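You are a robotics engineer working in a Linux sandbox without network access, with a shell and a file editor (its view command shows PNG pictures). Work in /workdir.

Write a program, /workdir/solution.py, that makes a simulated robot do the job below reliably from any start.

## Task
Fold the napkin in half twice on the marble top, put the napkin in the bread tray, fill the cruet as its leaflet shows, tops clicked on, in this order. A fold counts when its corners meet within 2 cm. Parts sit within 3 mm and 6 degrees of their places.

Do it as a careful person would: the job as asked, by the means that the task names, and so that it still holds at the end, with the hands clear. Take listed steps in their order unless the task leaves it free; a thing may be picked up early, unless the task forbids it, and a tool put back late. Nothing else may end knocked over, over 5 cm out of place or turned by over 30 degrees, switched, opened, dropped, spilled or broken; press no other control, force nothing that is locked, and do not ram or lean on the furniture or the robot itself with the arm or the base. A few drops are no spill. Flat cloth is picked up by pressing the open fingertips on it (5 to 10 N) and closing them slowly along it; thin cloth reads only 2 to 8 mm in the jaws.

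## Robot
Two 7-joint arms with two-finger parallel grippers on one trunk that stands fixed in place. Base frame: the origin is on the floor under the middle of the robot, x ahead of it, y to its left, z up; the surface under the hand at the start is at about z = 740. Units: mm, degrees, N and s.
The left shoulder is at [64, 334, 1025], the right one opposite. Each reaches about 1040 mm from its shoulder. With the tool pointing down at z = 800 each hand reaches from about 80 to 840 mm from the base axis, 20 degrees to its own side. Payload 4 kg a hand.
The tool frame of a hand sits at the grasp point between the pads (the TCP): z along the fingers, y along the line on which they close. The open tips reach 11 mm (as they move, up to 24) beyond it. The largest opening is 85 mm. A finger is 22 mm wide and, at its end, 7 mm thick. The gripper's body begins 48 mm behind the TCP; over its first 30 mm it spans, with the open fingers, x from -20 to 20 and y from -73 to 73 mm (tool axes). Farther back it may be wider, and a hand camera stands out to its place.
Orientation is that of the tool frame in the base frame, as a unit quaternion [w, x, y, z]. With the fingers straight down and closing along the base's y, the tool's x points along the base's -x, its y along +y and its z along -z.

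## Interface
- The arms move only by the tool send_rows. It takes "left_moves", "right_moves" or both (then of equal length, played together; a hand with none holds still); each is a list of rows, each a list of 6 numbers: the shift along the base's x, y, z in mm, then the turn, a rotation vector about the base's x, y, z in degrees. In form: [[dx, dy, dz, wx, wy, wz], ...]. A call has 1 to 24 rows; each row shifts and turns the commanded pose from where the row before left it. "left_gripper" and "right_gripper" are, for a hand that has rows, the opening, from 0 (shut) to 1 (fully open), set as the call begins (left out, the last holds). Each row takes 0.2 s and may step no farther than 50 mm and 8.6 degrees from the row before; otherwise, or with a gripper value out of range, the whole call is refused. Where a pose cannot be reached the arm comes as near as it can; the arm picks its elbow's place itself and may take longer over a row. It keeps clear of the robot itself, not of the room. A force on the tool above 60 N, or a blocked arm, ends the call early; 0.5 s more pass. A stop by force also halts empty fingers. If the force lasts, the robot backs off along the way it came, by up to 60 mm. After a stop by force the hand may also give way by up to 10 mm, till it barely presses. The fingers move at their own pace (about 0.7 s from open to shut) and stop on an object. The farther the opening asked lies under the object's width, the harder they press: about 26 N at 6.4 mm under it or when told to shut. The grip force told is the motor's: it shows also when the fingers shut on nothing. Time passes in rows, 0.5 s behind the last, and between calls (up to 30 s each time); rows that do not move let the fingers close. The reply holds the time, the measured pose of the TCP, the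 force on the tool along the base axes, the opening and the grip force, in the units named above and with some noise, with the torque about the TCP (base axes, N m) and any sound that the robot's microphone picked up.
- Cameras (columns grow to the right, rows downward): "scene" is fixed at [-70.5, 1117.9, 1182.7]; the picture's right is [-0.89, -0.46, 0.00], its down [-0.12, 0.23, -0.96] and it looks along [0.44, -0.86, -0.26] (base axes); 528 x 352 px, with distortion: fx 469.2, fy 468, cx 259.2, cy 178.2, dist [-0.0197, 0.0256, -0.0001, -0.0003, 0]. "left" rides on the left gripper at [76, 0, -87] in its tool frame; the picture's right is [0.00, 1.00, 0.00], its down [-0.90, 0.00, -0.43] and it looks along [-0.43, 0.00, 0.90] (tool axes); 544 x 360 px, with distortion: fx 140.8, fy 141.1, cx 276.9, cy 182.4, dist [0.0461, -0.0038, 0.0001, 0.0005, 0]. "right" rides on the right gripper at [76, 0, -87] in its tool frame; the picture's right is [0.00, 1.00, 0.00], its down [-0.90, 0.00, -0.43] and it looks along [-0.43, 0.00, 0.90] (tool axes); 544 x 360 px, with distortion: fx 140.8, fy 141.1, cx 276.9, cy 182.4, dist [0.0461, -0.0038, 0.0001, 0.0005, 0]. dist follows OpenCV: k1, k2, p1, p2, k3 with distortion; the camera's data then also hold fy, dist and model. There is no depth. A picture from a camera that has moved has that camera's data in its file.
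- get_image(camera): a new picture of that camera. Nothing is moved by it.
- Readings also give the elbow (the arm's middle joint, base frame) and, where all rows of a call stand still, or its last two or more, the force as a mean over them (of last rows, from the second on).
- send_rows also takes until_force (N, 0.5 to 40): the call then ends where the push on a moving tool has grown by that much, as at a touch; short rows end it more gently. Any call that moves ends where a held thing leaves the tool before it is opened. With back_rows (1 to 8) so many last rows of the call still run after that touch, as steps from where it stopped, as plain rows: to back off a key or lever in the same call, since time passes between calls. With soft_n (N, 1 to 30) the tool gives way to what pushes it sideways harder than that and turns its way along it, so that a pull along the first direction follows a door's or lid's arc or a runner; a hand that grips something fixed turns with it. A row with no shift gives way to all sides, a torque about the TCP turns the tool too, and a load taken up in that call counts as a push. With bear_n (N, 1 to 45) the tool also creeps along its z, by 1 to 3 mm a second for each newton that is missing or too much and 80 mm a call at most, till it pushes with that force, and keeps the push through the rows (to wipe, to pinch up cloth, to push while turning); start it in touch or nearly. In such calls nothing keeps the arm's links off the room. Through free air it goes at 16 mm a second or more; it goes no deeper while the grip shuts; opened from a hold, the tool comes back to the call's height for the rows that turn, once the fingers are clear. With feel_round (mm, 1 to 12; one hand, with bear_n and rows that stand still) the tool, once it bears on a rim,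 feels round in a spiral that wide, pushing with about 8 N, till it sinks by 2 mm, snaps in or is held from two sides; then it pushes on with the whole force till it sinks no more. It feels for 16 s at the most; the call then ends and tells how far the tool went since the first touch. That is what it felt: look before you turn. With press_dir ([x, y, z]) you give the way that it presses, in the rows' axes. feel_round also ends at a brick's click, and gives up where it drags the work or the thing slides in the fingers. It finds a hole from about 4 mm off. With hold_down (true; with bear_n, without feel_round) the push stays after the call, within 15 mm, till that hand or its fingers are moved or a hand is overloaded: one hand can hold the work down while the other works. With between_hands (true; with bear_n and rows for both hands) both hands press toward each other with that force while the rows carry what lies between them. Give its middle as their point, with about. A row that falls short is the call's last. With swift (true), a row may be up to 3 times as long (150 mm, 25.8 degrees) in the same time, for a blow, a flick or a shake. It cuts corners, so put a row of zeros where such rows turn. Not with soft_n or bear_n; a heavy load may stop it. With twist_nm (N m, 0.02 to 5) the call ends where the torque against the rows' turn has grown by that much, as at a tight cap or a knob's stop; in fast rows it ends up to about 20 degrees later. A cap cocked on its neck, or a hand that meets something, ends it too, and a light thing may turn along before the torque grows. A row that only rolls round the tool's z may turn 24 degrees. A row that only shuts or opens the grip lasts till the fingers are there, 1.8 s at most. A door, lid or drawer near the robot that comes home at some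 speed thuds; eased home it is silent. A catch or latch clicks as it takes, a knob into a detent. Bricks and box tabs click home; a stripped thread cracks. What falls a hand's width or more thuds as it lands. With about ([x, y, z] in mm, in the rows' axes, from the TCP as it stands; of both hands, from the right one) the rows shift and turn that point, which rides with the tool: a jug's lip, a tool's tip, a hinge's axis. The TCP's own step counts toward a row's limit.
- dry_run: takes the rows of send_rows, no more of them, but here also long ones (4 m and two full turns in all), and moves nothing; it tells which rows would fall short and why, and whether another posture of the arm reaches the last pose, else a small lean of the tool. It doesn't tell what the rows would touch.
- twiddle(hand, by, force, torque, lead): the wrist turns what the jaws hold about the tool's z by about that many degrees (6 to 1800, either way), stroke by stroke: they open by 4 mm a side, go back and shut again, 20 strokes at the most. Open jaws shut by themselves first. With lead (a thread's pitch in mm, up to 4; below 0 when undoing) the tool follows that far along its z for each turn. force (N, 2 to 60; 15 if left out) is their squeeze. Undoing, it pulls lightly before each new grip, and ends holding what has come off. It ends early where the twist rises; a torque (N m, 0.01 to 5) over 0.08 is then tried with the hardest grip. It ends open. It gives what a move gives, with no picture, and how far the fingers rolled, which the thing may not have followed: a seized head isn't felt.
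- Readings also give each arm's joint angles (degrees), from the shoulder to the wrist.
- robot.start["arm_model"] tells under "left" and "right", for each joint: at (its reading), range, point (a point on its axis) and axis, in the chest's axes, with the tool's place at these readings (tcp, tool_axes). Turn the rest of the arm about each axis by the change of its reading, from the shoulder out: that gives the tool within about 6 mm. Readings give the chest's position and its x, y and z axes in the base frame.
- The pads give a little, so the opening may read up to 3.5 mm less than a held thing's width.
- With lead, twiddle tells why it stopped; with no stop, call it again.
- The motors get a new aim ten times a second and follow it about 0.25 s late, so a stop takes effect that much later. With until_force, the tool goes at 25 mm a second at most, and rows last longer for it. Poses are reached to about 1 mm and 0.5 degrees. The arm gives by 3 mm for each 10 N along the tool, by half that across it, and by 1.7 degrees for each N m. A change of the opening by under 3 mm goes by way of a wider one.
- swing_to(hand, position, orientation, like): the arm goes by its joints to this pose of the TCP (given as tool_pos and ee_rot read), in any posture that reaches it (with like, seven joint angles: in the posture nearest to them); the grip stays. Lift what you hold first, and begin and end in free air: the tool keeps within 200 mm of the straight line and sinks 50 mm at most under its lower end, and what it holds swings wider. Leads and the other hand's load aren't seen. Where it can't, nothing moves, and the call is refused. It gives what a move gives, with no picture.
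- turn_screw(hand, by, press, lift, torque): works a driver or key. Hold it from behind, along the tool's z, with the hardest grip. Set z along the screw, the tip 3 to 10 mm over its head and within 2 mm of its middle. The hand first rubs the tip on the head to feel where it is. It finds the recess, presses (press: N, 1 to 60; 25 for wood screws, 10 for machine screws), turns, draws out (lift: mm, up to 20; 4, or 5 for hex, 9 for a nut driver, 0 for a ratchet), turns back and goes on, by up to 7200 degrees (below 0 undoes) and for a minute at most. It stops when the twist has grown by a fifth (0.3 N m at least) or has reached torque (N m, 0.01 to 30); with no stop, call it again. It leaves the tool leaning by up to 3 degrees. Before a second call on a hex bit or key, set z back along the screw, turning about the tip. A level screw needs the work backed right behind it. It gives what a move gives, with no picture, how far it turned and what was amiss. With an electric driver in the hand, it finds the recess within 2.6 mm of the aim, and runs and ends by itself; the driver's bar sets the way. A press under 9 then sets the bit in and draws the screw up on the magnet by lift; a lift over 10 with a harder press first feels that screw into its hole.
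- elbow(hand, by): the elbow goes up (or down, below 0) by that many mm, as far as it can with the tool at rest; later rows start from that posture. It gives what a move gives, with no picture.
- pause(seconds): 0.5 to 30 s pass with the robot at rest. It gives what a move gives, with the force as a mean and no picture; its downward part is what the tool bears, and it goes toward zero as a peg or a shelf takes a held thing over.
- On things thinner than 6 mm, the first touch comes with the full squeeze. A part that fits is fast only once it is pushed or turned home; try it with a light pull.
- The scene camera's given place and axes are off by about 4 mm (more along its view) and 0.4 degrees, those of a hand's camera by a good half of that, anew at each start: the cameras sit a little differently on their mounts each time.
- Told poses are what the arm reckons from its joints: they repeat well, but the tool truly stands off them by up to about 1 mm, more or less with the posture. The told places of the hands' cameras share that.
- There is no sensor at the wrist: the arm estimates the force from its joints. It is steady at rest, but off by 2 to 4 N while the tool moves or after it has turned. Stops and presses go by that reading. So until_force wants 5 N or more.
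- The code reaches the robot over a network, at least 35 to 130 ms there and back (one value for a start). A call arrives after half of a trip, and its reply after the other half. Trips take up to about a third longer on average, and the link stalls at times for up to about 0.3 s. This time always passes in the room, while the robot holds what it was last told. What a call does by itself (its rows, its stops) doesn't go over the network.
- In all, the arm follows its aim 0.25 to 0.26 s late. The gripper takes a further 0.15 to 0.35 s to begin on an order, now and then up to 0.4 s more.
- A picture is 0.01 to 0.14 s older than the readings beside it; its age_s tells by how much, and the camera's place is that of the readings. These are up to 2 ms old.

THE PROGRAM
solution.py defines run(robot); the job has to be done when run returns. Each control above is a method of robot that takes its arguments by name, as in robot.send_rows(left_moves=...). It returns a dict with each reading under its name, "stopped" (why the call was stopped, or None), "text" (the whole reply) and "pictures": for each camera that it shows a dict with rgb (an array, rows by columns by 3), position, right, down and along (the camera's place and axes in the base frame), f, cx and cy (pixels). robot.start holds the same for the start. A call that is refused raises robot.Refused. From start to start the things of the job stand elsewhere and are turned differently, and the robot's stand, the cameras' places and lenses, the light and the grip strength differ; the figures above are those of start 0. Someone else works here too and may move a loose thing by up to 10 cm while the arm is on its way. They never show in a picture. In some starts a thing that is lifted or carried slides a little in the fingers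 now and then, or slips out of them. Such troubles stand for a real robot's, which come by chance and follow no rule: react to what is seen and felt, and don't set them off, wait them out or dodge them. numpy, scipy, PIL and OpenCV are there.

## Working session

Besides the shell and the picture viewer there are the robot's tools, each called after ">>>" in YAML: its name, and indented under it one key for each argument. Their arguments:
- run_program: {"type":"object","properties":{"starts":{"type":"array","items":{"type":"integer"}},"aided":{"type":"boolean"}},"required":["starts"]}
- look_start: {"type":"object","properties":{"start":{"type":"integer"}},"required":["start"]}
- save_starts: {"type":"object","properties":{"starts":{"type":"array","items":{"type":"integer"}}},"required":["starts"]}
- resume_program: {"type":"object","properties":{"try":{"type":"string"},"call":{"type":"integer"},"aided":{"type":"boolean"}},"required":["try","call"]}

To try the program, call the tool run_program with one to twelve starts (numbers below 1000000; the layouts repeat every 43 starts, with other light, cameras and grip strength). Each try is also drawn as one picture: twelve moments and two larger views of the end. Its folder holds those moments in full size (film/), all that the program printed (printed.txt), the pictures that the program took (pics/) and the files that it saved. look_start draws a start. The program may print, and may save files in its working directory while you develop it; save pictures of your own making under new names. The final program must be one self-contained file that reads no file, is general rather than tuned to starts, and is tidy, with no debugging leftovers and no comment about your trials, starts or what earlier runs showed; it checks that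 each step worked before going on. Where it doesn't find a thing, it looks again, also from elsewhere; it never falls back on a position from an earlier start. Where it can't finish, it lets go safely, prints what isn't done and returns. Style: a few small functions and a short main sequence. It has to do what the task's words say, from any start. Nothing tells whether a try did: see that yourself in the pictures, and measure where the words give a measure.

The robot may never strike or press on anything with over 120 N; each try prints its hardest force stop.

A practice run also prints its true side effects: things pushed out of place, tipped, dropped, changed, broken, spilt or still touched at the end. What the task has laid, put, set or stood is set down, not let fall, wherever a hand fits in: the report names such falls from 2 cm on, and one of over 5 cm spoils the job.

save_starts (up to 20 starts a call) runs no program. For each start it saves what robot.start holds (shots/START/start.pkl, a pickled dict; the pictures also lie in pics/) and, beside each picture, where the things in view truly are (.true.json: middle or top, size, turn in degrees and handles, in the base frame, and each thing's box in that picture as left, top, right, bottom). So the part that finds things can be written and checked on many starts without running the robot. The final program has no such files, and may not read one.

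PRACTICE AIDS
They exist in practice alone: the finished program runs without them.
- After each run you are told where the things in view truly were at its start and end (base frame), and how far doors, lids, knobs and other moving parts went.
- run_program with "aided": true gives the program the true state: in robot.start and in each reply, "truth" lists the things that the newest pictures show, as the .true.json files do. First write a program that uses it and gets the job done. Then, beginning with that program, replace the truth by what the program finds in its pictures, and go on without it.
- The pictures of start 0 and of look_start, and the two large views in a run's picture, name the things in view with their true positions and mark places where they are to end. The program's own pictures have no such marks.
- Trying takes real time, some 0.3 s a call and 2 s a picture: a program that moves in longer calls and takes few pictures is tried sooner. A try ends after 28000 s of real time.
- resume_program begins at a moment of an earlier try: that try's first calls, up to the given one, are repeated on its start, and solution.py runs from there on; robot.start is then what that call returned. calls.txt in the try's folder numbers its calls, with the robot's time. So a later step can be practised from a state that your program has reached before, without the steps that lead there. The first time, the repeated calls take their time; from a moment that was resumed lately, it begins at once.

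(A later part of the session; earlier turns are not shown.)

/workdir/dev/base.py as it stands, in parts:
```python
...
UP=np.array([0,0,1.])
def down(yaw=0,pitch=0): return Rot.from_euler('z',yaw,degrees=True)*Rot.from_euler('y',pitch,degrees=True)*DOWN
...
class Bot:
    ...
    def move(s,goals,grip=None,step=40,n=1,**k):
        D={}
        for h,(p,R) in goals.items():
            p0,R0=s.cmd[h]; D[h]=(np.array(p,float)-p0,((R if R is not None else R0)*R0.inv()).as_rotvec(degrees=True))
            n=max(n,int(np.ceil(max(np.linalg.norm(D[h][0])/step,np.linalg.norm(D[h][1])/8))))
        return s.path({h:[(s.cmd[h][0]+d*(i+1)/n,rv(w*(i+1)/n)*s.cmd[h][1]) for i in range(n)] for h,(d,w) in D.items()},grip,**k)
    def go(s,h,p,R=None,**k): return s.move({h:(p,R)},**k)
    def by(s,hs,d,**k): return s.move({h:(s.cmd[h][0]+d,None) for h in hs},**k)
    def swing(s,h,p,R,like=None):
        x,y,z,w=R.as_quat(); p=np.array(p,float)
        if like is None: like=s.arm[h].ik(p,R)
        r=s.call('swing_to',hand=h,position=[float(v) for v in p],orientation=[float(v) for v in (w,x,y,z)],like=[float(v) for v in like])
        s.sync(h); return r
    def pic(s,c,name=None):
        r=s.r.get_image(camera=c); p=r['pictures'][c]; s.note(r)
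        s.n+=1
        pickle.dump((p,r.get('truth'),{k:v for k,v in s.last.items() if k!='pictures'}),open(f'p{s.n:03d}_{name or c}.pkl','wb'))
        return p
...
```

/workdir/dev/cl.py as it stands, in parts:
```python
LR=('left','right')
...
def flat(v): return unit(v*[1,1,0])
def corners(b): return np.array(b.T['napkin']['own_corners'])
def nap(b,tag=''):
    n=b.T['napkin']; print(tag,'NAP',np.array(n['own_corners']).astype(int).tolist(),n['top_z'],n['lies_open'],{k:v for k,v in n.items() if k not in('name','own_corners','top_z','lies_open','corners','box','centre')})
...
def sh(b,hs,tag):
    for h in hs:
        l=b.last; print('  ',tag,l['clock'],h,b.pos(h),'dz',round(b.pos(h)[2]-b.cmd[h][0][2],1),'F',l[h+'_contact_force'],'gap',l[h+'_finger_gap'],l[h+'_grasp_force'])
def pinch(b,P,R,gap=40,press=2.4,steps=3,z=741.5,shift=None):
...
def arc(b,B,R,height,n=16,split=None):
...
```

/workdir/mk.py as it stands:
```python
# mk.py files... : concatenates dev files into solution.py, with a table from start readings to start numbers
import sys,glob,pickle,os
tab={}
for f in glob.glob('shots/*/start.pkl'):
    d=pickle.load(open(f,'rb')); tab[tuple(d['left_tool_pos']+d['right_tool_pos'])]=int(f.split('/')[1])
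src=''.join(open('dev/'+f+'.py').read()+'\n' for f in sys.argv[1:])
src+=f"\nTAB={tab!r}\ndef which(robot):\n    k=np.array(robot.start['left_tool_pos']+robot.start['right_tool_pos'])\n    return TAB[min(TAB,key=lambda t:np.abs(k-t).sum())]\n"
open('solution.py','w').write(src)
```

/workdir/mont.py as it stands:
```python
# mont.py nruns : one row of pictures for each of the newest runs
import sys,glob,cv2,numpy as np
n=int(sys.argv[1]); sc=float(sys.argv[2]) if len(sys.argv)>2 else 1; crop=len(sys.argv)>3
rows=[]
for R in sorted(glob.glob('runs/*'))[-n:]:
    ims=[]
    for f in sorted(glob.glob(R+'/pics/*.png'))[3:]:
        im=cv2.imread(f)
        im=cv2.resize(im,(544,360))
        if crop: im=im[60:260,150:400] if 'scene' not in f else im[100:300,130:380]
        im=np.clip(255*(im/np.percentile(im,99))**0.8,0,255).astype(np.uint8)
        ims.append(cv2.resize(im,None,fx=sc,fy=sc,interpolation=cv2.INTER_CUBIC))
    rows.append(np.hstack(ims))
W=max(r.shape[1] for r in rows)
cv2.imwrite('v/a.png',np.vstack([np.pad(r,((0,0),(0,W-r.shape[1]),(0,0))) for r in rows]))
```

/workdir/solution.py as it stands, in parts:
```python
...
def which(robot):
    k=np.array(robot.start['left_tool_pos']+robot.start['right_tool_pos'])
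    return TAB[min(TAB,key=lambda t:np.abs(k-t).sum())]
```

View /workdir/v/a.png

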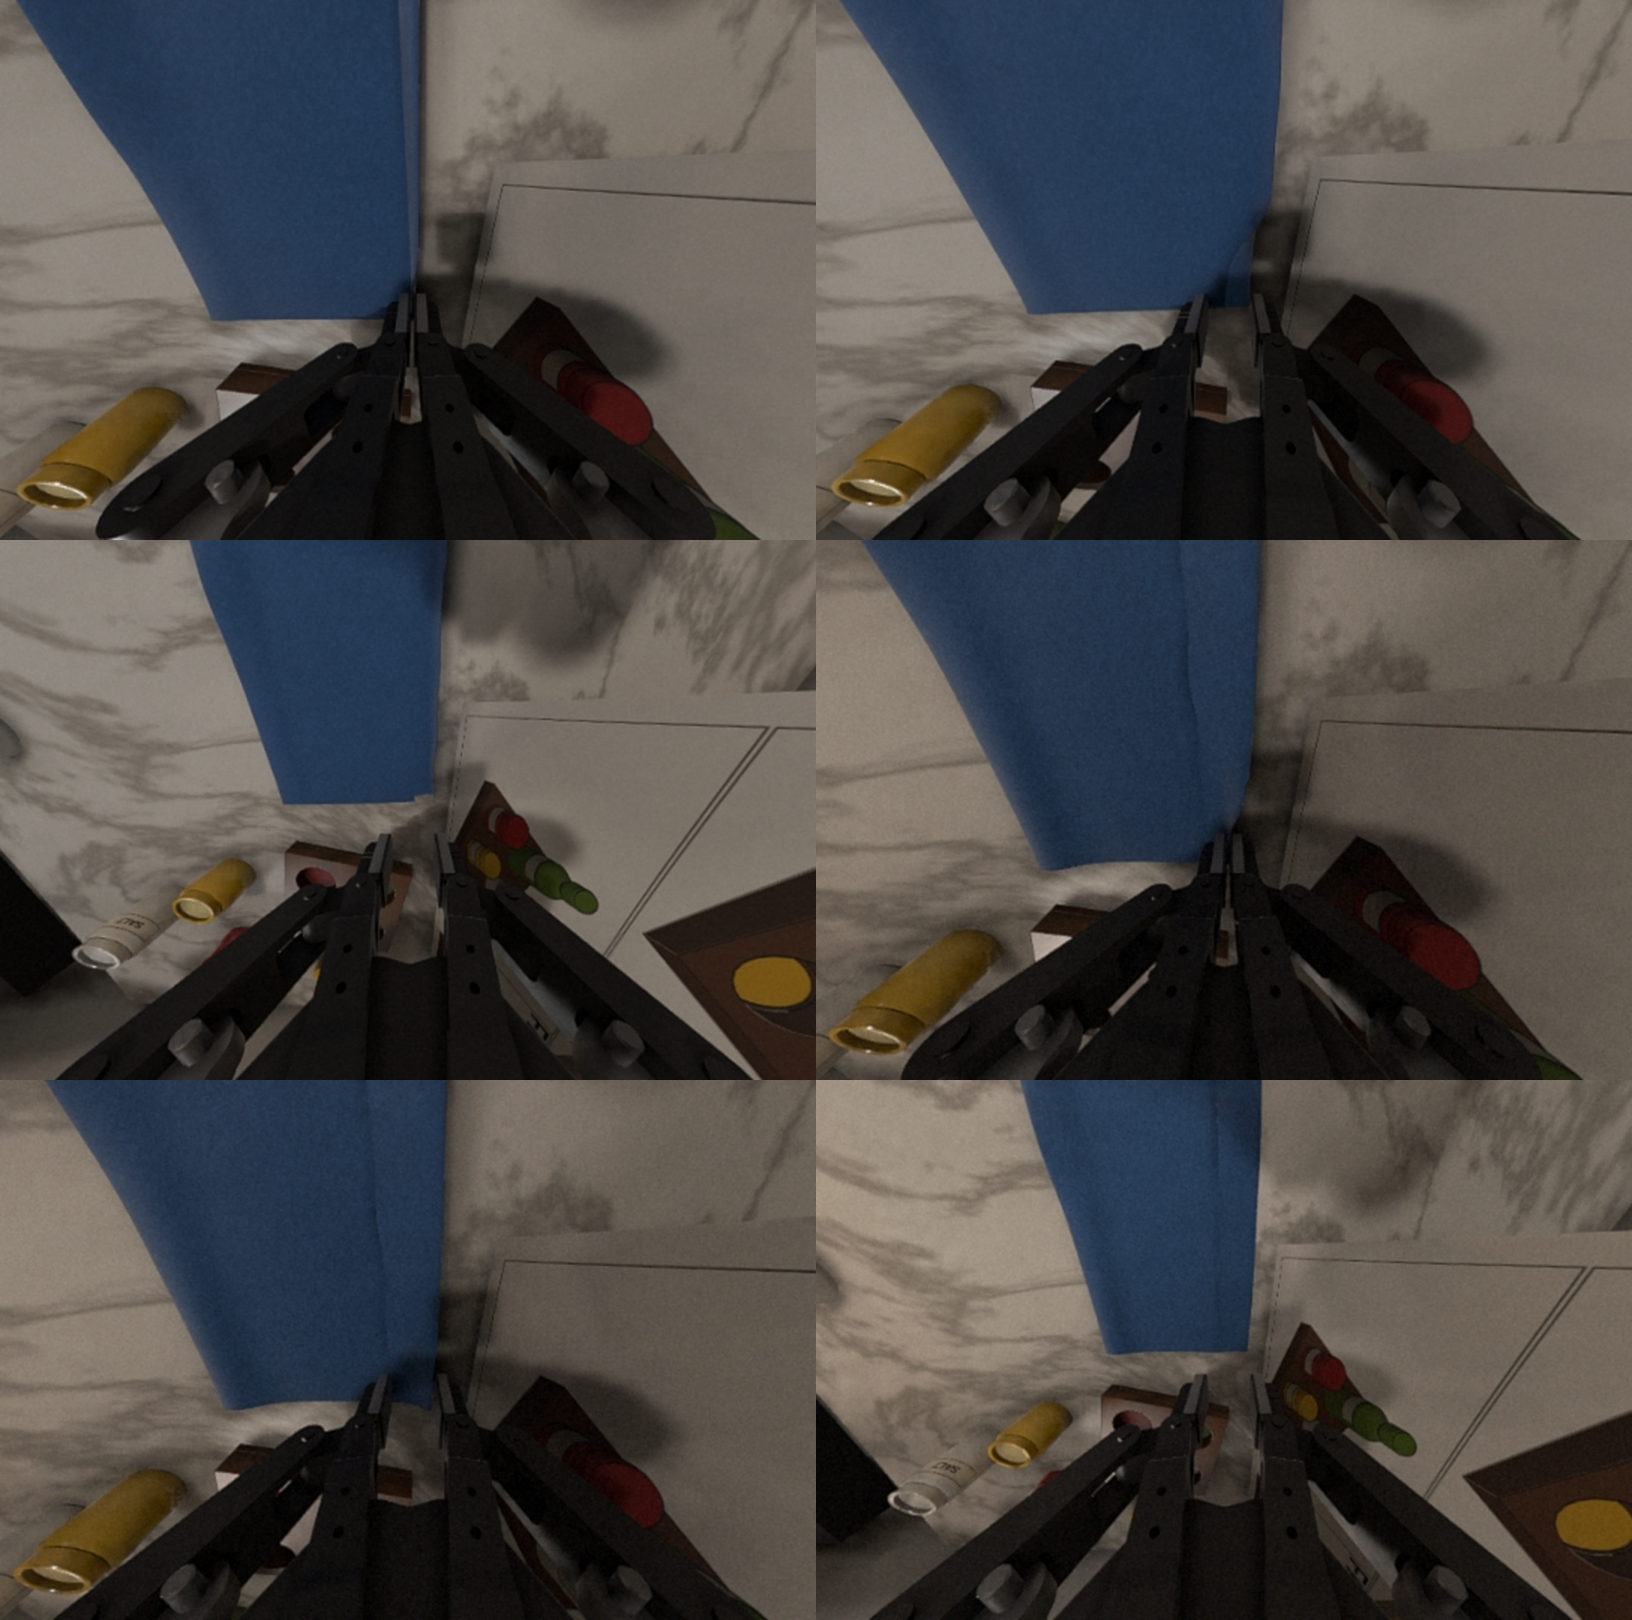

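```bash
cd /workdir; cat > dev/e3.py <<'E'
def run(robot):
    b=Bot(robot); t=time.time(); s=which(robot)
    gap,inu,gap2,in2={4:(40,14,44,16),47:(36,12,50,20),90:(46,16,56,20),133:(34,15,40,18)}[s]; print('VAR',gap,inu,gap2,in2)
    b.swing('right',[450,-150,950],down(-90))
    b.swing('left',[450,200,950],down(-90+180))
    c=corners(b); nap(b)
    u=flat(c[3]-c[0]+c[2]-c[1]); v=np.cross(UP,u); a=np.degrees(np.arctan2(u[1],u[0]))
    P={'left':c[0]+inu*u-14*v,'right':c[1]+inu*u+14*v}
    R={'left':down(a+90),'right':down(a-90)}
    pinch(b,P,R,gap=gap); nap(b,'pinched')
    b.move({'left':(b.cmd['left'][0]+20*UP+6*v,None),'right':(b.cmd['right'][0]+20*UP-6*v,None)},n=3,grip=0); b.pic('right'); nap(b,'lifted'); sh(b,LR,'lifted')
    c=corners(b); flap=inu+gap/2-3
    B={'left':c[3]-14*v+32*UP-flap*u,'right':c[2]+14*v+32*UP-flap*u}
    arc(b,B,R,80)
    nap(b,'end'); sh(b,LR,'end')
    b.by(LR,[0,0,0],n=3,grip=.3); nap(b,'open'); b.pic('right')
    b.by(LR,25*u+25*UP,n=6); nap(b,'swept')
    b.by(LR,[0,0,80],n=3); b.pic('right'); nap(b,'up'); print(time.time()-t)
    b.go('right',[450,-280,950],down(-90))
    c=corners(b)
    h='left'; v=flat(c[0]+c[3]-c[1]-c[2]); u=np.cross(v,UP); a=np.degrees(np.arctan2(u[1],u[0]))
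    m=(c[0]+c[3])/2-70*u
    R={h:down(a)}
    pinch(b,{h:m-in2*v},R,gap=gap2,z=743); nap(b,'pinched2')
    b.by([h],[0,0,20],n=2,grip=0); sh(b,[h],'lifted'); nap(b,'lifted'); b.pic(h)
    c=corners(b); flap=in2+gap2/2-3
    B={h:(c[1]+c[2])/2-70*u+flap*v+36*UP}
    arc(b,B,R,80,split=lambda:(b.pic(h),nap(b,'mid')))
    nap(b,'end'); sh(b,[h],'end')
    b.by([h],[0,0,0],n=3,grip=.35); nap(b,'open'); b.pic(h)
    b.by([h],-25*v+25*UP,n=6); nap(b,'swept')
    b.by([h],[0,0,80],n=3); b.pic(h); nap(b,'up'); print(time.time()-t)
E
python3 mk.py base cl e3; cat > pr.sh <<'E'
#!/bin/bash
for R in $(ls -d runs/* | tail -${1:-1}); do echo "== $R"; cat $R/printed.txt; done
E
chmod +x pr.sh
```

```text
(no output)
```

>>> run_program:
  starts: [4,47,90,133]
  aided: true

```text
start 4: the program ran to its end; ended at 63 s after 35 calls; force stops 0; side effects: none; picture: runs/009_start4/film.png
truly, at the start (base frame, mm): napkin middle [571.0, 44.0, 741.0], its own corners [[408.0, 170.0, 741.0], [437.0, -112.0, 741.0], [734.0, -90.0, 741.0], [703.0, 206.0, 741.0]], 100% lying open; marble top top [643.0, -15.0, 740.0], turned -90.0 degrees; tray top [591.0, 344.0, 745.0], turned -78.0 degrees; cruet stand middle [644.0, -218.0, 751.0], turned -98.0 degrees; oil bottle middle [688.0, -409.0, 791.0], turned -66.0 degrees; salt shaker middle [442.0, -238.0, 775.0], turned 155.0 degrees; chilli pot middle [503.0, -306.0, 767.0], turned -88.0 degrees; cheese pot middle [520.0, -192.0, 767.0], turned 4.0 degrees; bottle cap middle [530.0, -428.0, 748.0], turned -21.0 degrees; shaker top middle [364.0, -60.0, 749.0], turned -80.0 degrees; chilli pot lid middle [423.0, -424.0, 747.0], turned -40.0 degrees; cheese pot lid middle [613.0, -369.0, 747.0], turned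 175.0 degrees; bread tray middle [591.0, 344.0, 757.0], turned -78.0 degrees
truly, at the end (base frame, mm): napkin middle [631.0, -17.0, 747.0], its own corners [[656.0, -89.0, 743.0], [662.0, -81.0, 743.0], [708.0, -76.0, 741.0], [702.0, -78.0, 746.0]], 23% lying open; marble top top [643.0, -15.0, 740.0], turned -90.0 degrees; tray top [591.0, 344.0, 745.0], turned -78.0 degrees; cruet stand middle [644.0, -218.0, 751.0], turned -98.0 degrees; oil bottle middle [688.0, -409.0, 791.0], turned -66.0 degrees; salt shaker middle [442.0, -238.0, 775.0], turned 155.0 degrees; chilli pot middle [503.0, -306.0, 767.0], turned -88.0 degrees; cheese pot middle [520.0, -192.0, 767.0], turned 4.0 degrees; bottle cap middle [530.0, -428.0, 748.0], turned -21.0 degrees; shaker top middle [364.0, -60.0, 749.0], turned -80.0 degrees; chilli pot lid middle [423.0, -424.0, 747.0], turned -40.0 degrees; cheese pot lid middle [613.0, -369.0, 747.0], turned 175.0 degrees; cruet leaflet middle [851.0, -196.0, 873.0], turned -87.0 degrees; bread tray middle [591.0, 344.0, 757.0], turned -78.0 degrees
 170, 741], [437, -112, 741], [734, -90, 741], [703, 206, 741]] 757.0 1.0 {}
   above 12.2 left [423.  157.3 768.3] dz -0.1 F [-1.2, -1.4, 7.6] gap 40.5 0.1
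   above 12.2 right [449.2 -96.7 767.5] dz -0.9 F [0.5, -2.4, -0.1] gap 40.5 0.1
   press 13.4 left [424.3 157.  763.1] dz 2.1 F [0.7, -1.1, 14.6] gap 40.7 0.5
   press 13.4 right [449.8 -96.1 763.3] dz 2.3 F [-0.1, -2.7, 4.7] gap 40.5 0.6
   shut 23.4 left [424.2 156.5 765.3] dz 2.2 F [-0.5, -1.1, 14.5] gap 2.4 3.9
   shut 23.4 right [450.4 -96.5 765. ] dz 1.9 F [1.9, -1.4, 3.0] gap 2.0 34.5
pinched NAP [[423, 171, 741], [451, -110, 741], [718, -93, 741], [686, 205, 741]] 756.0 0.96 {}
lifted NAP [[421, 177, 759], [451, -116, 759], [717, -92, 741], [686, 203, 741]] 773.0 0.94 {}
   lifted 25.1 left [422.6 163.1 783. ] dz -0.1 F [1.0, -0.4, 9.4] gap 2.0 34.7
   lifted 25.1 right [ 450.  -102.9  782.3] dz -0.8 F [1.8, -0.9, -1.7] gap 2.0 34.5
end NAP [[655, 199, 749], [686, -95, 749], [709, -94, 741], [676, 203, 741]] 763.0 0.47 {}
   end 29.1 left [656.4 185.1 772.8] dz -0.2 F [-0.4, -0.6, 7.7] gap 2.0 34.4
   end 29.1 right [685.1 -81.7 772.5] dz -0.5 F [0.6, -2.9, -1.3] gap 2.0 34.4
open NAP [[643, 199, 743], [675, -97, 744], [710, -93, 741], [676, 203, 741]] 755.0 0.47 {}
swept NAP [[643, 199, 743], [675, -97, 744], [710, -93, 741], [676, 203, 741]] 755.0 0.47 {}
up NAP [[643, 199, 743], [675, -97, 744], [710, -93, 741], [676, 203, 741]] 755.0 0.47 {}
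70.84285974502563
   above 40.8 left [591.1 177.2 768.9] dz -0.4 F [1.6, -0.1, -0.8] gap 44.0 0.1
   press 42.0 left [591.4 177.2 763.3] dz 1.4 F [-0.5, 0.2, 3.0] gap 44.0 0.3
   shut 52.0 left [591.6 177.3 765.4] dz 0.8 F [1.0, 1.0, 3.8] gap 5.2 7.7
pinched2 NAP [[635, 212, 757], [671, -83, 744], [707, -79, 741], [665, 216, 741]] 760.0 0.45 {}
   lifted 52.9 left [591.1 177.  784.6] dz 0.0 F [1.4, -0.5, 2.6] gap 5.2 7.3
lifted NAP [[635, 210, 770], [671, -82, 744], [707, -79, 741], [661, 216, 741]] 775.0 0.45 {}
mid NAP [[644, 64, 860], [672, -80, 744], [708, -76, 741], [630, 112, 796]] 860.0 0.29 {}
end NAP [[652, -70, 773], [665, -81, 744], [708, -76, 741], [682, -11, 756]] 782.0 0.23 {}
   end 57.5 left [615.2 -54.3 777.9] dz -0.6 F [1.0, 3.0, 1.6] gap 4.8 6.8
open NAP [[656, -88, 752], [664, -81, 743], [708, -76, 741], [694, -38, 779]] 783.0 0.23 {}
swept NAP [[656, -89, 743], [662, -81, 743], [708, -76, 741], [702, -78, 746]] 784.0 0.23 {}
up NAP [[656, -89, 743], [662, -81, 743], [708, -76, 741], [702, -78, 746]] 784.0 0.23 {}
188.9081325531006

start 47: the program ran to its end; ended at 68 s after 35 calls; force stops 0; side effects: none; picture: runs/009_start47/film.png
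truly, at the start (base frame, mm): napkin middle [571.0, 44.0, 741.0], its own corners [[408.0, 170.0, 741.0], [437.0, -112.0, 741.0], [734.0, -90.0, 741.0], [703.0, 206.0, 741.0]], 100% lying open; marble top top [643.0, -15.0, 740.0], turned -90.0 degrees; tray top [591.0, 344.0, 745.0], turned -78.0 degrees; cruet stand middle [644.0, -218.0, 751.0], turned -98.0 degrees; oil bottle middle [688.0, -409.0, 791.0], turned -66.0 degrees; salt shaker middle [442.0, -238.0, 775.0], turned 155.0 degrees; chilli pot middle [503.0, -306.0, 767.0], turned -88.0 degrees; cheese pot middle [520.0, -192.0, 767.0], turned 4.0 degrees; bottle cap middle [530.0, -428.0, 748.0], turned -21.0 degrees; shaker top middle [364.0, -60.0, 749.0], turned -80.0 degrees; chilli pot lid middle [423.0, -424.0, 747.0], turned -40.0 degrees; cheese pot lid middle [613.0, -369.0, 747.0], turned 175.0 degrees; bread tray middle [591.0, 344.0, 757.0], turned -78.0 degrees; cruet leaflet middle [851.0, -196.0, 873.0], turned -87.0 degrees
truly, at the end (base frame, mm): napkin middle [630.0, -4.0, 747.0], its own corners [[650.0, -10.0, 761.0], [663.0, -69.0, 744.0], [705.0, -67.0, 741.0], [690.0, -5.0, 755.0]], 23% lying open; marble top top [643.0, -15.0, 740.0], turned -90.0 degrees; tray top [591.0, 344.0, 745.0], turned -78.0 degrees; cruet stand middle [644.0, -218.0, 751.0], turned -98.0 degrees; oil bottle middle [688.0, -409.0, 791.0], turned -66.0 degrees; salt shaker middle [442.0, -238.0, 775.0], turned 155.0 degrees; chilli pot middle [503.0, -306.0, 767.0], turned -88.0 degrees; cheese pot middle [520.0, -192.0, 767.0], turned 4.0 degrees; bottle cap middle [530.0, -428.0, 748.0], turned -21.0 degrees; shaker top middle [364.0, -60.0, 749.0], turned -80.0 degrees; chilli pot lid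 middle [423.0, -424.0, 747.0], turned -40.0 degrees; cheese pot lid middle [613.0, -369.0, 747.0], turned 175.0 degrees; cruet leaflet middle [851.0, -196.0, 873.0], turned -87.0 degrees; bread tray middle [591.0, 344.0, 757.0], turned -78.0 degrees
408, 170, 741], [437, -112, 741], [734, -90, 741], [703, 206, 741]] 757.0 1.0 {}
   above 19.0 left [421.5 157.6 768.8] dz -0.1 F [-1.3, -0.8, 1.8] gap 36.3 0.0
   above 19.0 right [447.8 -96.7 768.2] dz -0.7 F [1.0, -2.0, -0.1] gap 35.9 0.0
   press 20.2 left [422.6 156.8 763.7] dz 2.2 F [-0.7, 0.9, 6.9] gap 36.7 0.3
   press 20.2 right [448.5 -96.6 763.7] dz 2.2 F [0.4, -1.8, 6.8] gap 36.3 0.4
   shut 30.2 left [422.7 156.  765.2] dz 2.1 F [-1.2, -0.9, 5.3] gap 2.0 22.5
   shut 30.2 right [449.6 -96.3 765.3] dz 2.2 F [2.8, -2.5, 5.9] gap 2.3 4.4
pinched NAP [[421, 170, 741], [451, -110, 741], [720, -92, 741], [688, 206, 741]] 755.0 0.97 {}
lifted NAP [[419, 177, 758], [449, -116, 758], [716, -91, 741], [684, 203, 741]] 773.0 0.95 {}
   lifted 31.5 left [420.8 162.7 782.9] dz -0.2 F [-3.4, -0.1, 1.0] gap 2.0 21.7
   lifted 31.5 right [ 447.7 -103.   783. ] dz -0.1 F [1.0, -1.1, 2.2] gap 2.3 4.3
end NAP [[658, 200, 748], [690, -93, 748], [711, -91, 741], [677, 203, 741]] 762.0 0.46 {}
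   end 35.2 left [659.6 186.3 772.8] dz -0.2 F [-2.1, -1.3, 0.7] gap 2.0 21.9
   end 35.2 right [688.5 -79.4 772.3] dz -0.7 F [1.7, -3.6, 2.0] gap 2.3 4.9
open NAP [[646, 200, 744], [677, -96, 743], [712, -91, 741], [677, 204, 741]] 755.0 0.47 {}
swept NAP [[645, 200, 744], [677, -96, 743], [712, -91, 741], [677, 204, 741]] 755.0 0.47 {}
up NAP [[645, 200, 744], [677, -96, 743], [712, -91, 741], [677, 204, 741]] 755.0 0.47 {}
75.2239899635315
   above 46.9 left [593.6 174.2 768.4] dz 0.1 F [-0.2, -2.2, -0.3] gap 49.9 0.0
   press 48.0 left [594.4 173.8 762.3] dz 1.4 F [-0.9, -2.2, 3.6] gap 49.9 0.3
   shut 57.2 left [593.4 174.7 765.6] dz 1.0 F [-0.8, -1.3, 3.6] gap 6.6 3.5
pinched2 NAP [[639, 218, 754], [670, -77, 743], [706, -74, 741], [664, 218, 741]] 761.0 0.44 {}
   lifted 58.7 left [593.7 174.2 784.9] dz 0.3 F [-1.7, -0.2, 1.3] gap 3.5 22.0
lifted NAP [[637, 216, 776], [669, -73, 743], [705, -71, 741], [656, 220, 744]] 779.0 0.43 {}
mid NAP [[642, 97, 858], [670, -69, 743], [705, -67, 741], [666, 116, 824]] 858.0 0.28 {}
end NAP [[647, -15, 767], [664, -69, 744], [705, -67, 741], [688, -4, 759]] 774.0 0.23 {}
   end 63.1 left [612.2 -38.1 778.1] dz 0.1 F [-0.6, -2.7, 2.3] gap 3.5 21.7
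open NAP [[650, -10, 762], [663, -69, 744], [705, -67, 741], [690, -5, 755]] 780.0 0.23 {}
swept NAP [[650, -10, 761], [663, -69, 744], [705, -67, 741], [690, -5, 755]] 781.0 0.23 {}
up NAP [[650, -10, 761], [663, -69, 744], [705, -67, 741], [690, -5, 755]] 781.0 0.23 {}
165.7732539176941

start 90: the program ran to its end; ended at 66 s after 35 calls; force stops 0; side effects: none; picture: runs/009_start90/film.png
truly, at the start (base frame, mm): napkin middle [571.0, 44.0, 741.0], its own corners [[408.0, 170.0, 741.0], [437.0, -112.0, 741.0], [734.0, -90.0, 741.0], [703.0, 206.0, 741.0]], 100% lying open; marble top top [643.0, -15.0, 740.0], turned -90.0 degrees; tray top [591.0, 344.0, 745.0], turned -78.0 degrees; cruet stand middle [644.0, -218.0, 751.0], turned -98.0 degrees; oil bottle middle [688.0, -409.0, 791.0], turned -66.0 degrees; salt shaker middle [442.0, -238.0, 775.0], turned 155.0 degrees; chilli pot middle [503.0, -306.0, 767.0], turned -88.0 degrees; cheese pot middle [520.0, -192.0, 767.0], turned 4.0 degrees; bottle cap middle [530.0, -428.0, 748.0], turned -21.0 degrees; shaker top middle [364.0, -60.0, 749.0], turned -80.0 degrees; chilli pot lid middle [423.0, -424.0, 747.0], turned -40.0 degrees; cheese pot lid middle [613.0, -369.0, 747.0], turned 175.0 degrees; bread tray middle [591.0, 344.0, 757.0], turned -78.0 degrees; cruet leaflet middle [851.0, -196.0, 873.0], turned -87.0 degrees
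truly, at the end (base frame, mm): napkin middle [622.0, 7.0, 747.0], its own corners [[625.0, -18.0, 752.0], [665.0, -73.0, 744.0], [704.0, -75.0, 741.0], [593.0, 113.0, 741.0]], 29% lying open; marble top top [643.0, -15.0, 740.0], turned -90.0 degrees; tray top [591.0, 344.0, 745.0], turned -78.0 degrees; cruet stand middle [644.0, -218.0, 751.0], turned -98.0 degrees; oil bottle middle [688.0, -409.0, 791.0], turned -66.0 degrees; salt shaker middle [442.0, -238.0, 775.0], turned 155.0 degrees; chilli pot middle [503.0, -306.0, 767.0], turned -88.0 degrees; cheese pot middle [520.0, -192.0, 767.0], turned 4.0 degrees; bottle cap middle [530.0, -428.0, 748.0], turned -21.0 degrees; shaker top middle [364.0, -60.0, 749.0], turned -80.0 degrees; chilli pot lid middle [423.0, -424.0, 747.0], turned -40.0 degrees; cheese pot lid middle [613.0, -369.0, 747.0], turned 175.0 degrees; cruet leaflet middle [851.0, -196.0, 873.0], turned -87.0 degrees; bread tray middle [591.0, 344.0, 757.0], turned -78.0 degrees
70, 741], [437, -112, 741], [734, -90, 741], [703, 206, 741]] 757.0 1.0 {}
   above 18.8 left [424.7 157.7 768. ] dz 0.5 F [-1.3, 0.3, 1.4] gap 46.2 0.1
   above 18.8 right [451.4 -95.7 766.8] dz -0.7 F [-1.3, 3.5, 0.2] gap 46.2 0.1
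   press 20.1 left [425.8 157.2 763. ] dz 2.9 F [-3.8, 1.8, 5.8] gap 46.2 0.2
   press 20.1 right [452.2 -95.5 762.2] dz 2.1 F [-1.5, 3.4, 4.9] gap 46.2 0.5
   shut 30.3 left [425.7 157.  765.6] dz 2.5 F [-1.6, -0.5, 4.1] gap 2.2 7.1
   shut 30.3 right [451.6 -96.  765.3] dz 2.2 F [-1.2, 3.0, 5.9] gap 1.9 35.6
pinched NAP [[424, 171, 741], [453, -109, 741], [718, -92, 741], [686, 205, 741]] 755.0 0.96 {}
lifted NAP [[423, 178, 759], [454, -115, 759], [718, -92, 741], [686, 205, 741]] 773.0 0.95 {}
   lifted 31.5 left [425.1 164.  784.3] dz 1.2 F [-3.3, 0.0, -0.5] gap 2.2 7.1
   lifted 31.5 right [ 452.4 -102.3  782.7] dz -0.4 F [-1.6, 3.4, -0.5] gap 1.9 35.7
end NAP [[649, 201, 748], [682, -95, 748], [707, -96, 741], [679, 203, 741]] 761.0 0.49 {}
   end 35.6 left [651.  187.2 773.2] dz 0.2 F [-1.4, -0.4, 0.4] gap 2.2 6.6
   end 35.6 right [680.9 -81.5 771.9] dz -1.1 F [0.0, 3.7, 0.6] gap 1.9 35.8
open NAP [[636, 200, 744], [670, -97, 744], [708, -95, 741], [679, 203, 741]] 756.0 0.49 {}
swept NAP [[636, 200, 744], [670, -97, 744], [708, -95, 741], [679, 203, 741]] 756.0 0.49 {}
up NAP [[636, 200, 744], [670, -97, 744], [708, -95, 741], [679, 203, 741]] 756.0 0.49 {}
83.93069672584534
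   above 47.8 left [589.6 174.6 767.3] dz 0.2 F [-1.9, -1.4, -0.6] gap 56.2 0.1
   press 49.0 left [590.1 174.2 761.7] dz 2.0 F [-0.8, -0.9, 2.1] gap 56.2 0.5
   shut 55.0 left [590.3 173.8 766.3] dz 1.7 F [-2.1, -1.4, 1.2] gap 10.4 31.0
pinched2 NAP [[626, 217, 752], [664, -78, 744], [704, -77, 741], [669, 217, 741]] 760.0 0.46 {}
   lifted 56.1 left [589.9 174.1 786. ] dz 1.4 F [0.4, -0.8, -1.1] gap 10.0 29.7
lifted NAP [[617, 215, 765], [664, -75, 744], [704, -76, 741], [675, 220, 741]] 779.0 0.47 {}
mid NAP [[615, 94, 835], [665, -72, 744], [704, -75, 741], [602, 176, 741]] 853.0 0.37 {}
end NAP [[628, -11, 758], [665, -72, 745], [704, -75, 741], [592, 114, 741]] 779.0 0.29 {}
   end 60.8 left [609.5 -38.1 779.1] dz 0.6 F [-1.0, -0.5, -1.1] gap 10.0 29.9
open NAP [[626, -15, 754], [665, -73, 744], [704, -75, 741], [592, 114, 741]] 779.0 0.29 {}
swept NAP [[625, -18, 752], [665, -73, 744], [704, -75, 741], [593, 113, 741]] 779.0 0.29 {}
up NAP [[625, -18, 752], [665, -73, 744], [704, -75, 741], [593, 113, 741]] 779.0 0.29 {}
155.21318197250366

start 133: the program ran to its end; ended at 61 s after 35 calls; force stops 0; side effects: none; picture: runs/009_start133/film.png
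truly, at the start (base frame, mm): napkin middle [571.0, 44.0, 741.0], its own corners [[408.0, 170.0, 741.0], [437.0, -112.0, 741.0], [734.0, -90.0, 741.0], [703.0, 206.0, 741.0]], 100% lying open; marble top top [643.0, -15.0, 740.0], turned -90.0 degrees; tray top [591.0, 344.0, 745.0], turned -78.0 degrees; cruet stand middle [644.0, -218.0, 751.0], turned -98.0 degrees; oil bottle middle [688.0, -409.0, 791.0], turned -66.0 degrees; salt shaker middle [442.0, -238.0, 775.0], turned 155.0 degrees; chilli pot middle [503.0, -306.0, 767.0], turned -88.0 degrees; cheese pot middle [520.0, -192.0, 767.0], turned 4.0 degrees; bottle cap middle [530.0, -428.0, 748.0], turned -21.0 degrees; shaker top middle [364.0, -60.0, 749.0], turned -80.0 degrees; chilli pot lid middle [423.0, -424.0, 747.0], turned -40.0 degrees; cheese pot lid middle [613.0, -369.0, 747.0], turned 175.0 degrees; bread tray middle [591.0, 344.0, 757.0], turned -78.0 degrees
truly, at the end (base frame, mm): napkin middle [632.0, -18.0, 745.0], its own corners [[657.0, -92.0, 743.0], [661.0, -81.0, 743.0], [712.0, -75.0, 741.0], [707.0, -81.0, 741.0]], 24% lying open; marble top top [643.0, -15.0, 740.0], turned -90.0 degrees; tray top [591.0, 344.0, 745.0], turned -78.0 degrees; cruet stand middle [644.0, -218.0, 751.0], turned -98.0 degrees; oil bottle middle [688.0, -409.0, 791.0], turned -66.0 degrees; salt shaker middle [442.0, -238.0, 775.0], turned 155.0 degrees; chilli pot middle [503.0, -306.0, 767.0], turned -88.0 degrees; cheese pot middle [520.0, -192.0, 767.0], turned 4.0 degrees; bottle cap middle [530.0, -428.0, 748.0], turned -21.0 degrees; shaker top middle [364.0, -60.0, 749.0], turned -80.0 degrees; chilli pot lid middle [423.0, -424.0, 747.0], turned -40.0 degrees; cheese pot lid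 middle [613.0, -369.0, 747.0], turned 175.0 degrees; cruet leaflet middle [851.0, -196.0, 873.0], turned -87.0 degrees; bread tray middle [591.0, 344.0, 757.0], turned -78.0 degrees
P [[408, 170, 741], [437, -112, 741], [734, -90, 741], [703, 206, 741]] 757.0 1.0 {}
   above 12.3 left [423.3 158.3 768.5] dz -0.7 F [0.2, -0.5, 4.9] gap 34.0 0.0
   above 12.3 right [450.8 -96.6 769.1] dz -0.1 F [-0.3, 2.4, 2.7] gap 34.3 0.0
   press 13.4 left [424.7 158.  764.1] dz 2.3 F [-1.3, 2.8, 11.0] gap 34.3 0.9
   press 13.4 right [451.2 -96.2 764.4] dz 2.6 F [-1.5, 1.4, 7.5] gap 34.9 0.4
   shut 27.2 left [425.2 157.6 765.2] dz 2.1 F [-0.5, 1.3, 9.6] gap 2.4 4.0
   shut 27.2 right [451.7 -96.3 765.4] dz 2.3 F [0.5, 2.1, 5.9] gap 2.4 3.4
pinched NAP [[424, 171, 741], [453, -110, 741], [720, -92, 741], [689, 206, 741]] 755.0 0.96 {}
lifted NAP [[422, 177, 758], [452, -116, 759], [718, -91, 741], [687, 204, 741]] 773.0 0.95 {}
   lifted 28.4 left [424.  164.1 783. ] dz -0.1 F [-0.5, 0.2, 1.2] gap 2.4 4.2
   lifted 28.4 right [ 451.2 -102.6  783.3] dz 0.2 F [-0.4, 1.8, 1.3] gap 2.4 3.4
end NAP [[658, 201, 749], [690, -94, 749], [716, -91, 741], [681, 204, 741]] 763.0 0.48 {}
   end 32.2 left [659.6 188.  773.3] dz 0.3 F [-1.4, -0.3, 3.9] gap 2.4 4.4
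   end 32.2 right [688.2 -80.7 773.3] dz 0.3 F [-0.2, 0.8, 1.5] gap 2.4 3.9
open NAP [[644, 200, 743], [675, -97, 743], [716, -91, 741], [681, 204, 741]] 756.0 0.48 {}
swept NAP [[644, 200, 743], [675, -97, 743], [716, -91, 741], [681, 204, 741]] 756.0 0.48 {}
up NAP [[644, 200, 743], [675, -97, 743], [716, -91, 741], [681, 204, 741]] 756.0 0.48 {}
76.56358003616333
   above 44.0 left [593.9 177.  769.2] dz -0.7 F [-0.3, 0.1, 1.7] gap 40.5 0.0
   press 45.2 left [594.5 176.9 763.6] dz 1.1 F [-0.8, -0.7, 2.9] gap 40.5 0.1
   shut 51.0 left [593.9 176.9 765.9] dz 1.3 F [-0.3, -0.1, 3.5] gap 3.6 26.7
pinched2 NAP [[636, 212, 755], [670, -84, 743], [712, -78, 741], [670, 215, 741]] 760.0 0.45 {}
   lifted 52.0 left [593.5 177.1 784.7] dz 0.1 F [0.1, -0.5, -0.5] gap 3.6 26.5
lifted NAP [[637, 209, 772], [670, -84, 743], [712, -78, 741], [665, 216, 741]] 779.0 0.45 {}
mid NAP [[648, 71, 862], [670, -81, 743], [712, -75, 741], [668, 112, 818]] 862.0 0.29 {}
end NAP [[651, -55, 777], [665, -81, 744], [712, -75, 741], [692, -16, 757]] 779.0 0.24 {}
   end 56.4 left [616.2 -53.2 777.8] dz -0.2 F [-1.0, 0.5, 1.8] gap 3.6 27.8
open NAP [[657, -91, 751], [661, -81, 743], [712, -75, 741], [706, -66, 769]] 778.0 0.24 {}
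swept NAP [[657, -92, 743], [661, -81, 743], [712, -75, 741], [707, -81, 741]] 764.0 0.24 {}
up NAP [[657, -92, 743], [661, -81, 743], [712, -75, 741], [707, -81, 741]] 764.0 0.24 {}
154.51675415039062
```

```bash
cd /workdir; python3 mont.py 4 1.0 c
```

```text
(no output)
```

View /workdir/v/a.png

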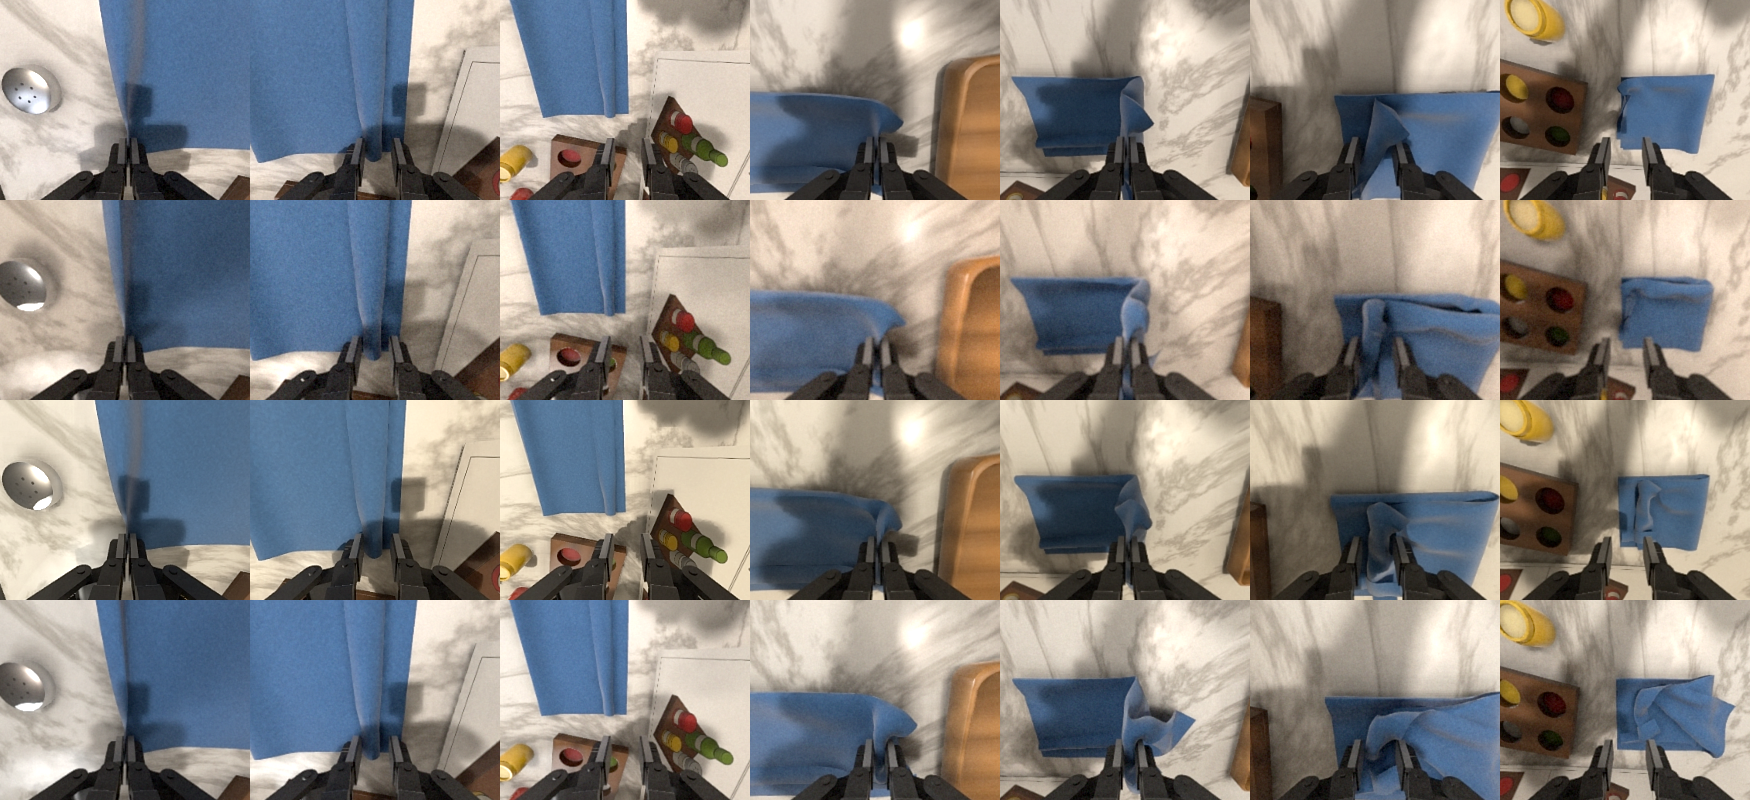

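```bash
cd /workdir; cat >> dev/cl.py <<'E'
def sh(b,hs,tag):
    if tag in('lifted',): print('  ',tag,[(b.last[h+'_finger_gap'],b.last[h+'_grasp_force']) for h in hs])
def err(b,tag,u,pairs=((0,3),(1,2))):
    c=corners(b); v=np.cross(UP,u); M=np.array([u,v,UP])
    print(tag,[np.round(M@(c[i]-c[j])).astype(int).tolist() for i,j in pairs],b.T['napkin']['top_z'],b.T['napkin']['lies_open'])
E
cat > dev/e3.py <<'E'
def run(robot):
    b=Bot(robot); t=time.time(); s=which(robot)
    mode,H,back={4:('sweep',5,28),47:('air',25,28),90:('air',50,35),133:('diag',6,20),176:('diag',25,20),219:('diagturn',6,20),262:('side',8,20),305:('airmove',25,45)}[s]; print('VAR',mode,H,back)
    b.swing('right',[450,-150,950],down(-90))
    b.swing('left',[450,200,950],down(-90+180))
    c=corners(b)
    u=flat(c[3]-c[0]+c[2]-c[1]); v=np.cross(UP,u); a=np.degrees(np.arctan2(u[1],u[0]))
    iu,iv,d,gap=(14,14,0,38)
    if mode.startswith('diag'): iu,iv,d,gap=(19,19,45,40)
    if mode=='side': iu,iv,d,gap=(14,14,90,36)
    P={'left':c[0]+iu*u-iv*v,'right':c[1]+iu*u+iv*v}
    R={'left':down(a+90-d),'right':down(a-90+d)}
    pinch(b,P,R,gap=gap); nap(b,'pinched')
    out=6 if d==0 else 0
    b.move({'left':(b.cmd['left'][0]+20*UP+out*v,None),'right':(b.cmd['right'][0]+20*UP-out*v,None)},n=3,grip=0); b.pic('right'); nap(b,'lifted'); sh(b,LR,'lifted')
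    c=corners(b); m=(c[2]+c[3])/2; w=(b.cmd['left'][0]-b.cmd['right'][0])@v/2
    B={'left':m+w*v+(24+H)*UP-back*u,'right':m-w*v+(24+H)*UP-back*u}
    if mode=='diagturn': R={'left':down(a+90+d),'right':down(a-90-d)}
    arc(b,B,R,80-H/2)
    err(b,'end',u); b.pic('right')
    if mode=='airmove': b.by(LR,40*u,n=4,grip=.4)
    else: b.by(LR,[0,0,0],n=3,grip=.35)
    err(b,'open',u); b.pic('right')
    if mode=='sweep': b.by(LR,40*u,n=6); err(b,'swept',u); b.pic('right')
    b.by(LR,[0,0,80],n=3); b.pic('right'); err(b,'up',u)
E
python3 mk.py base cl e3
```

```text
(no output)
```

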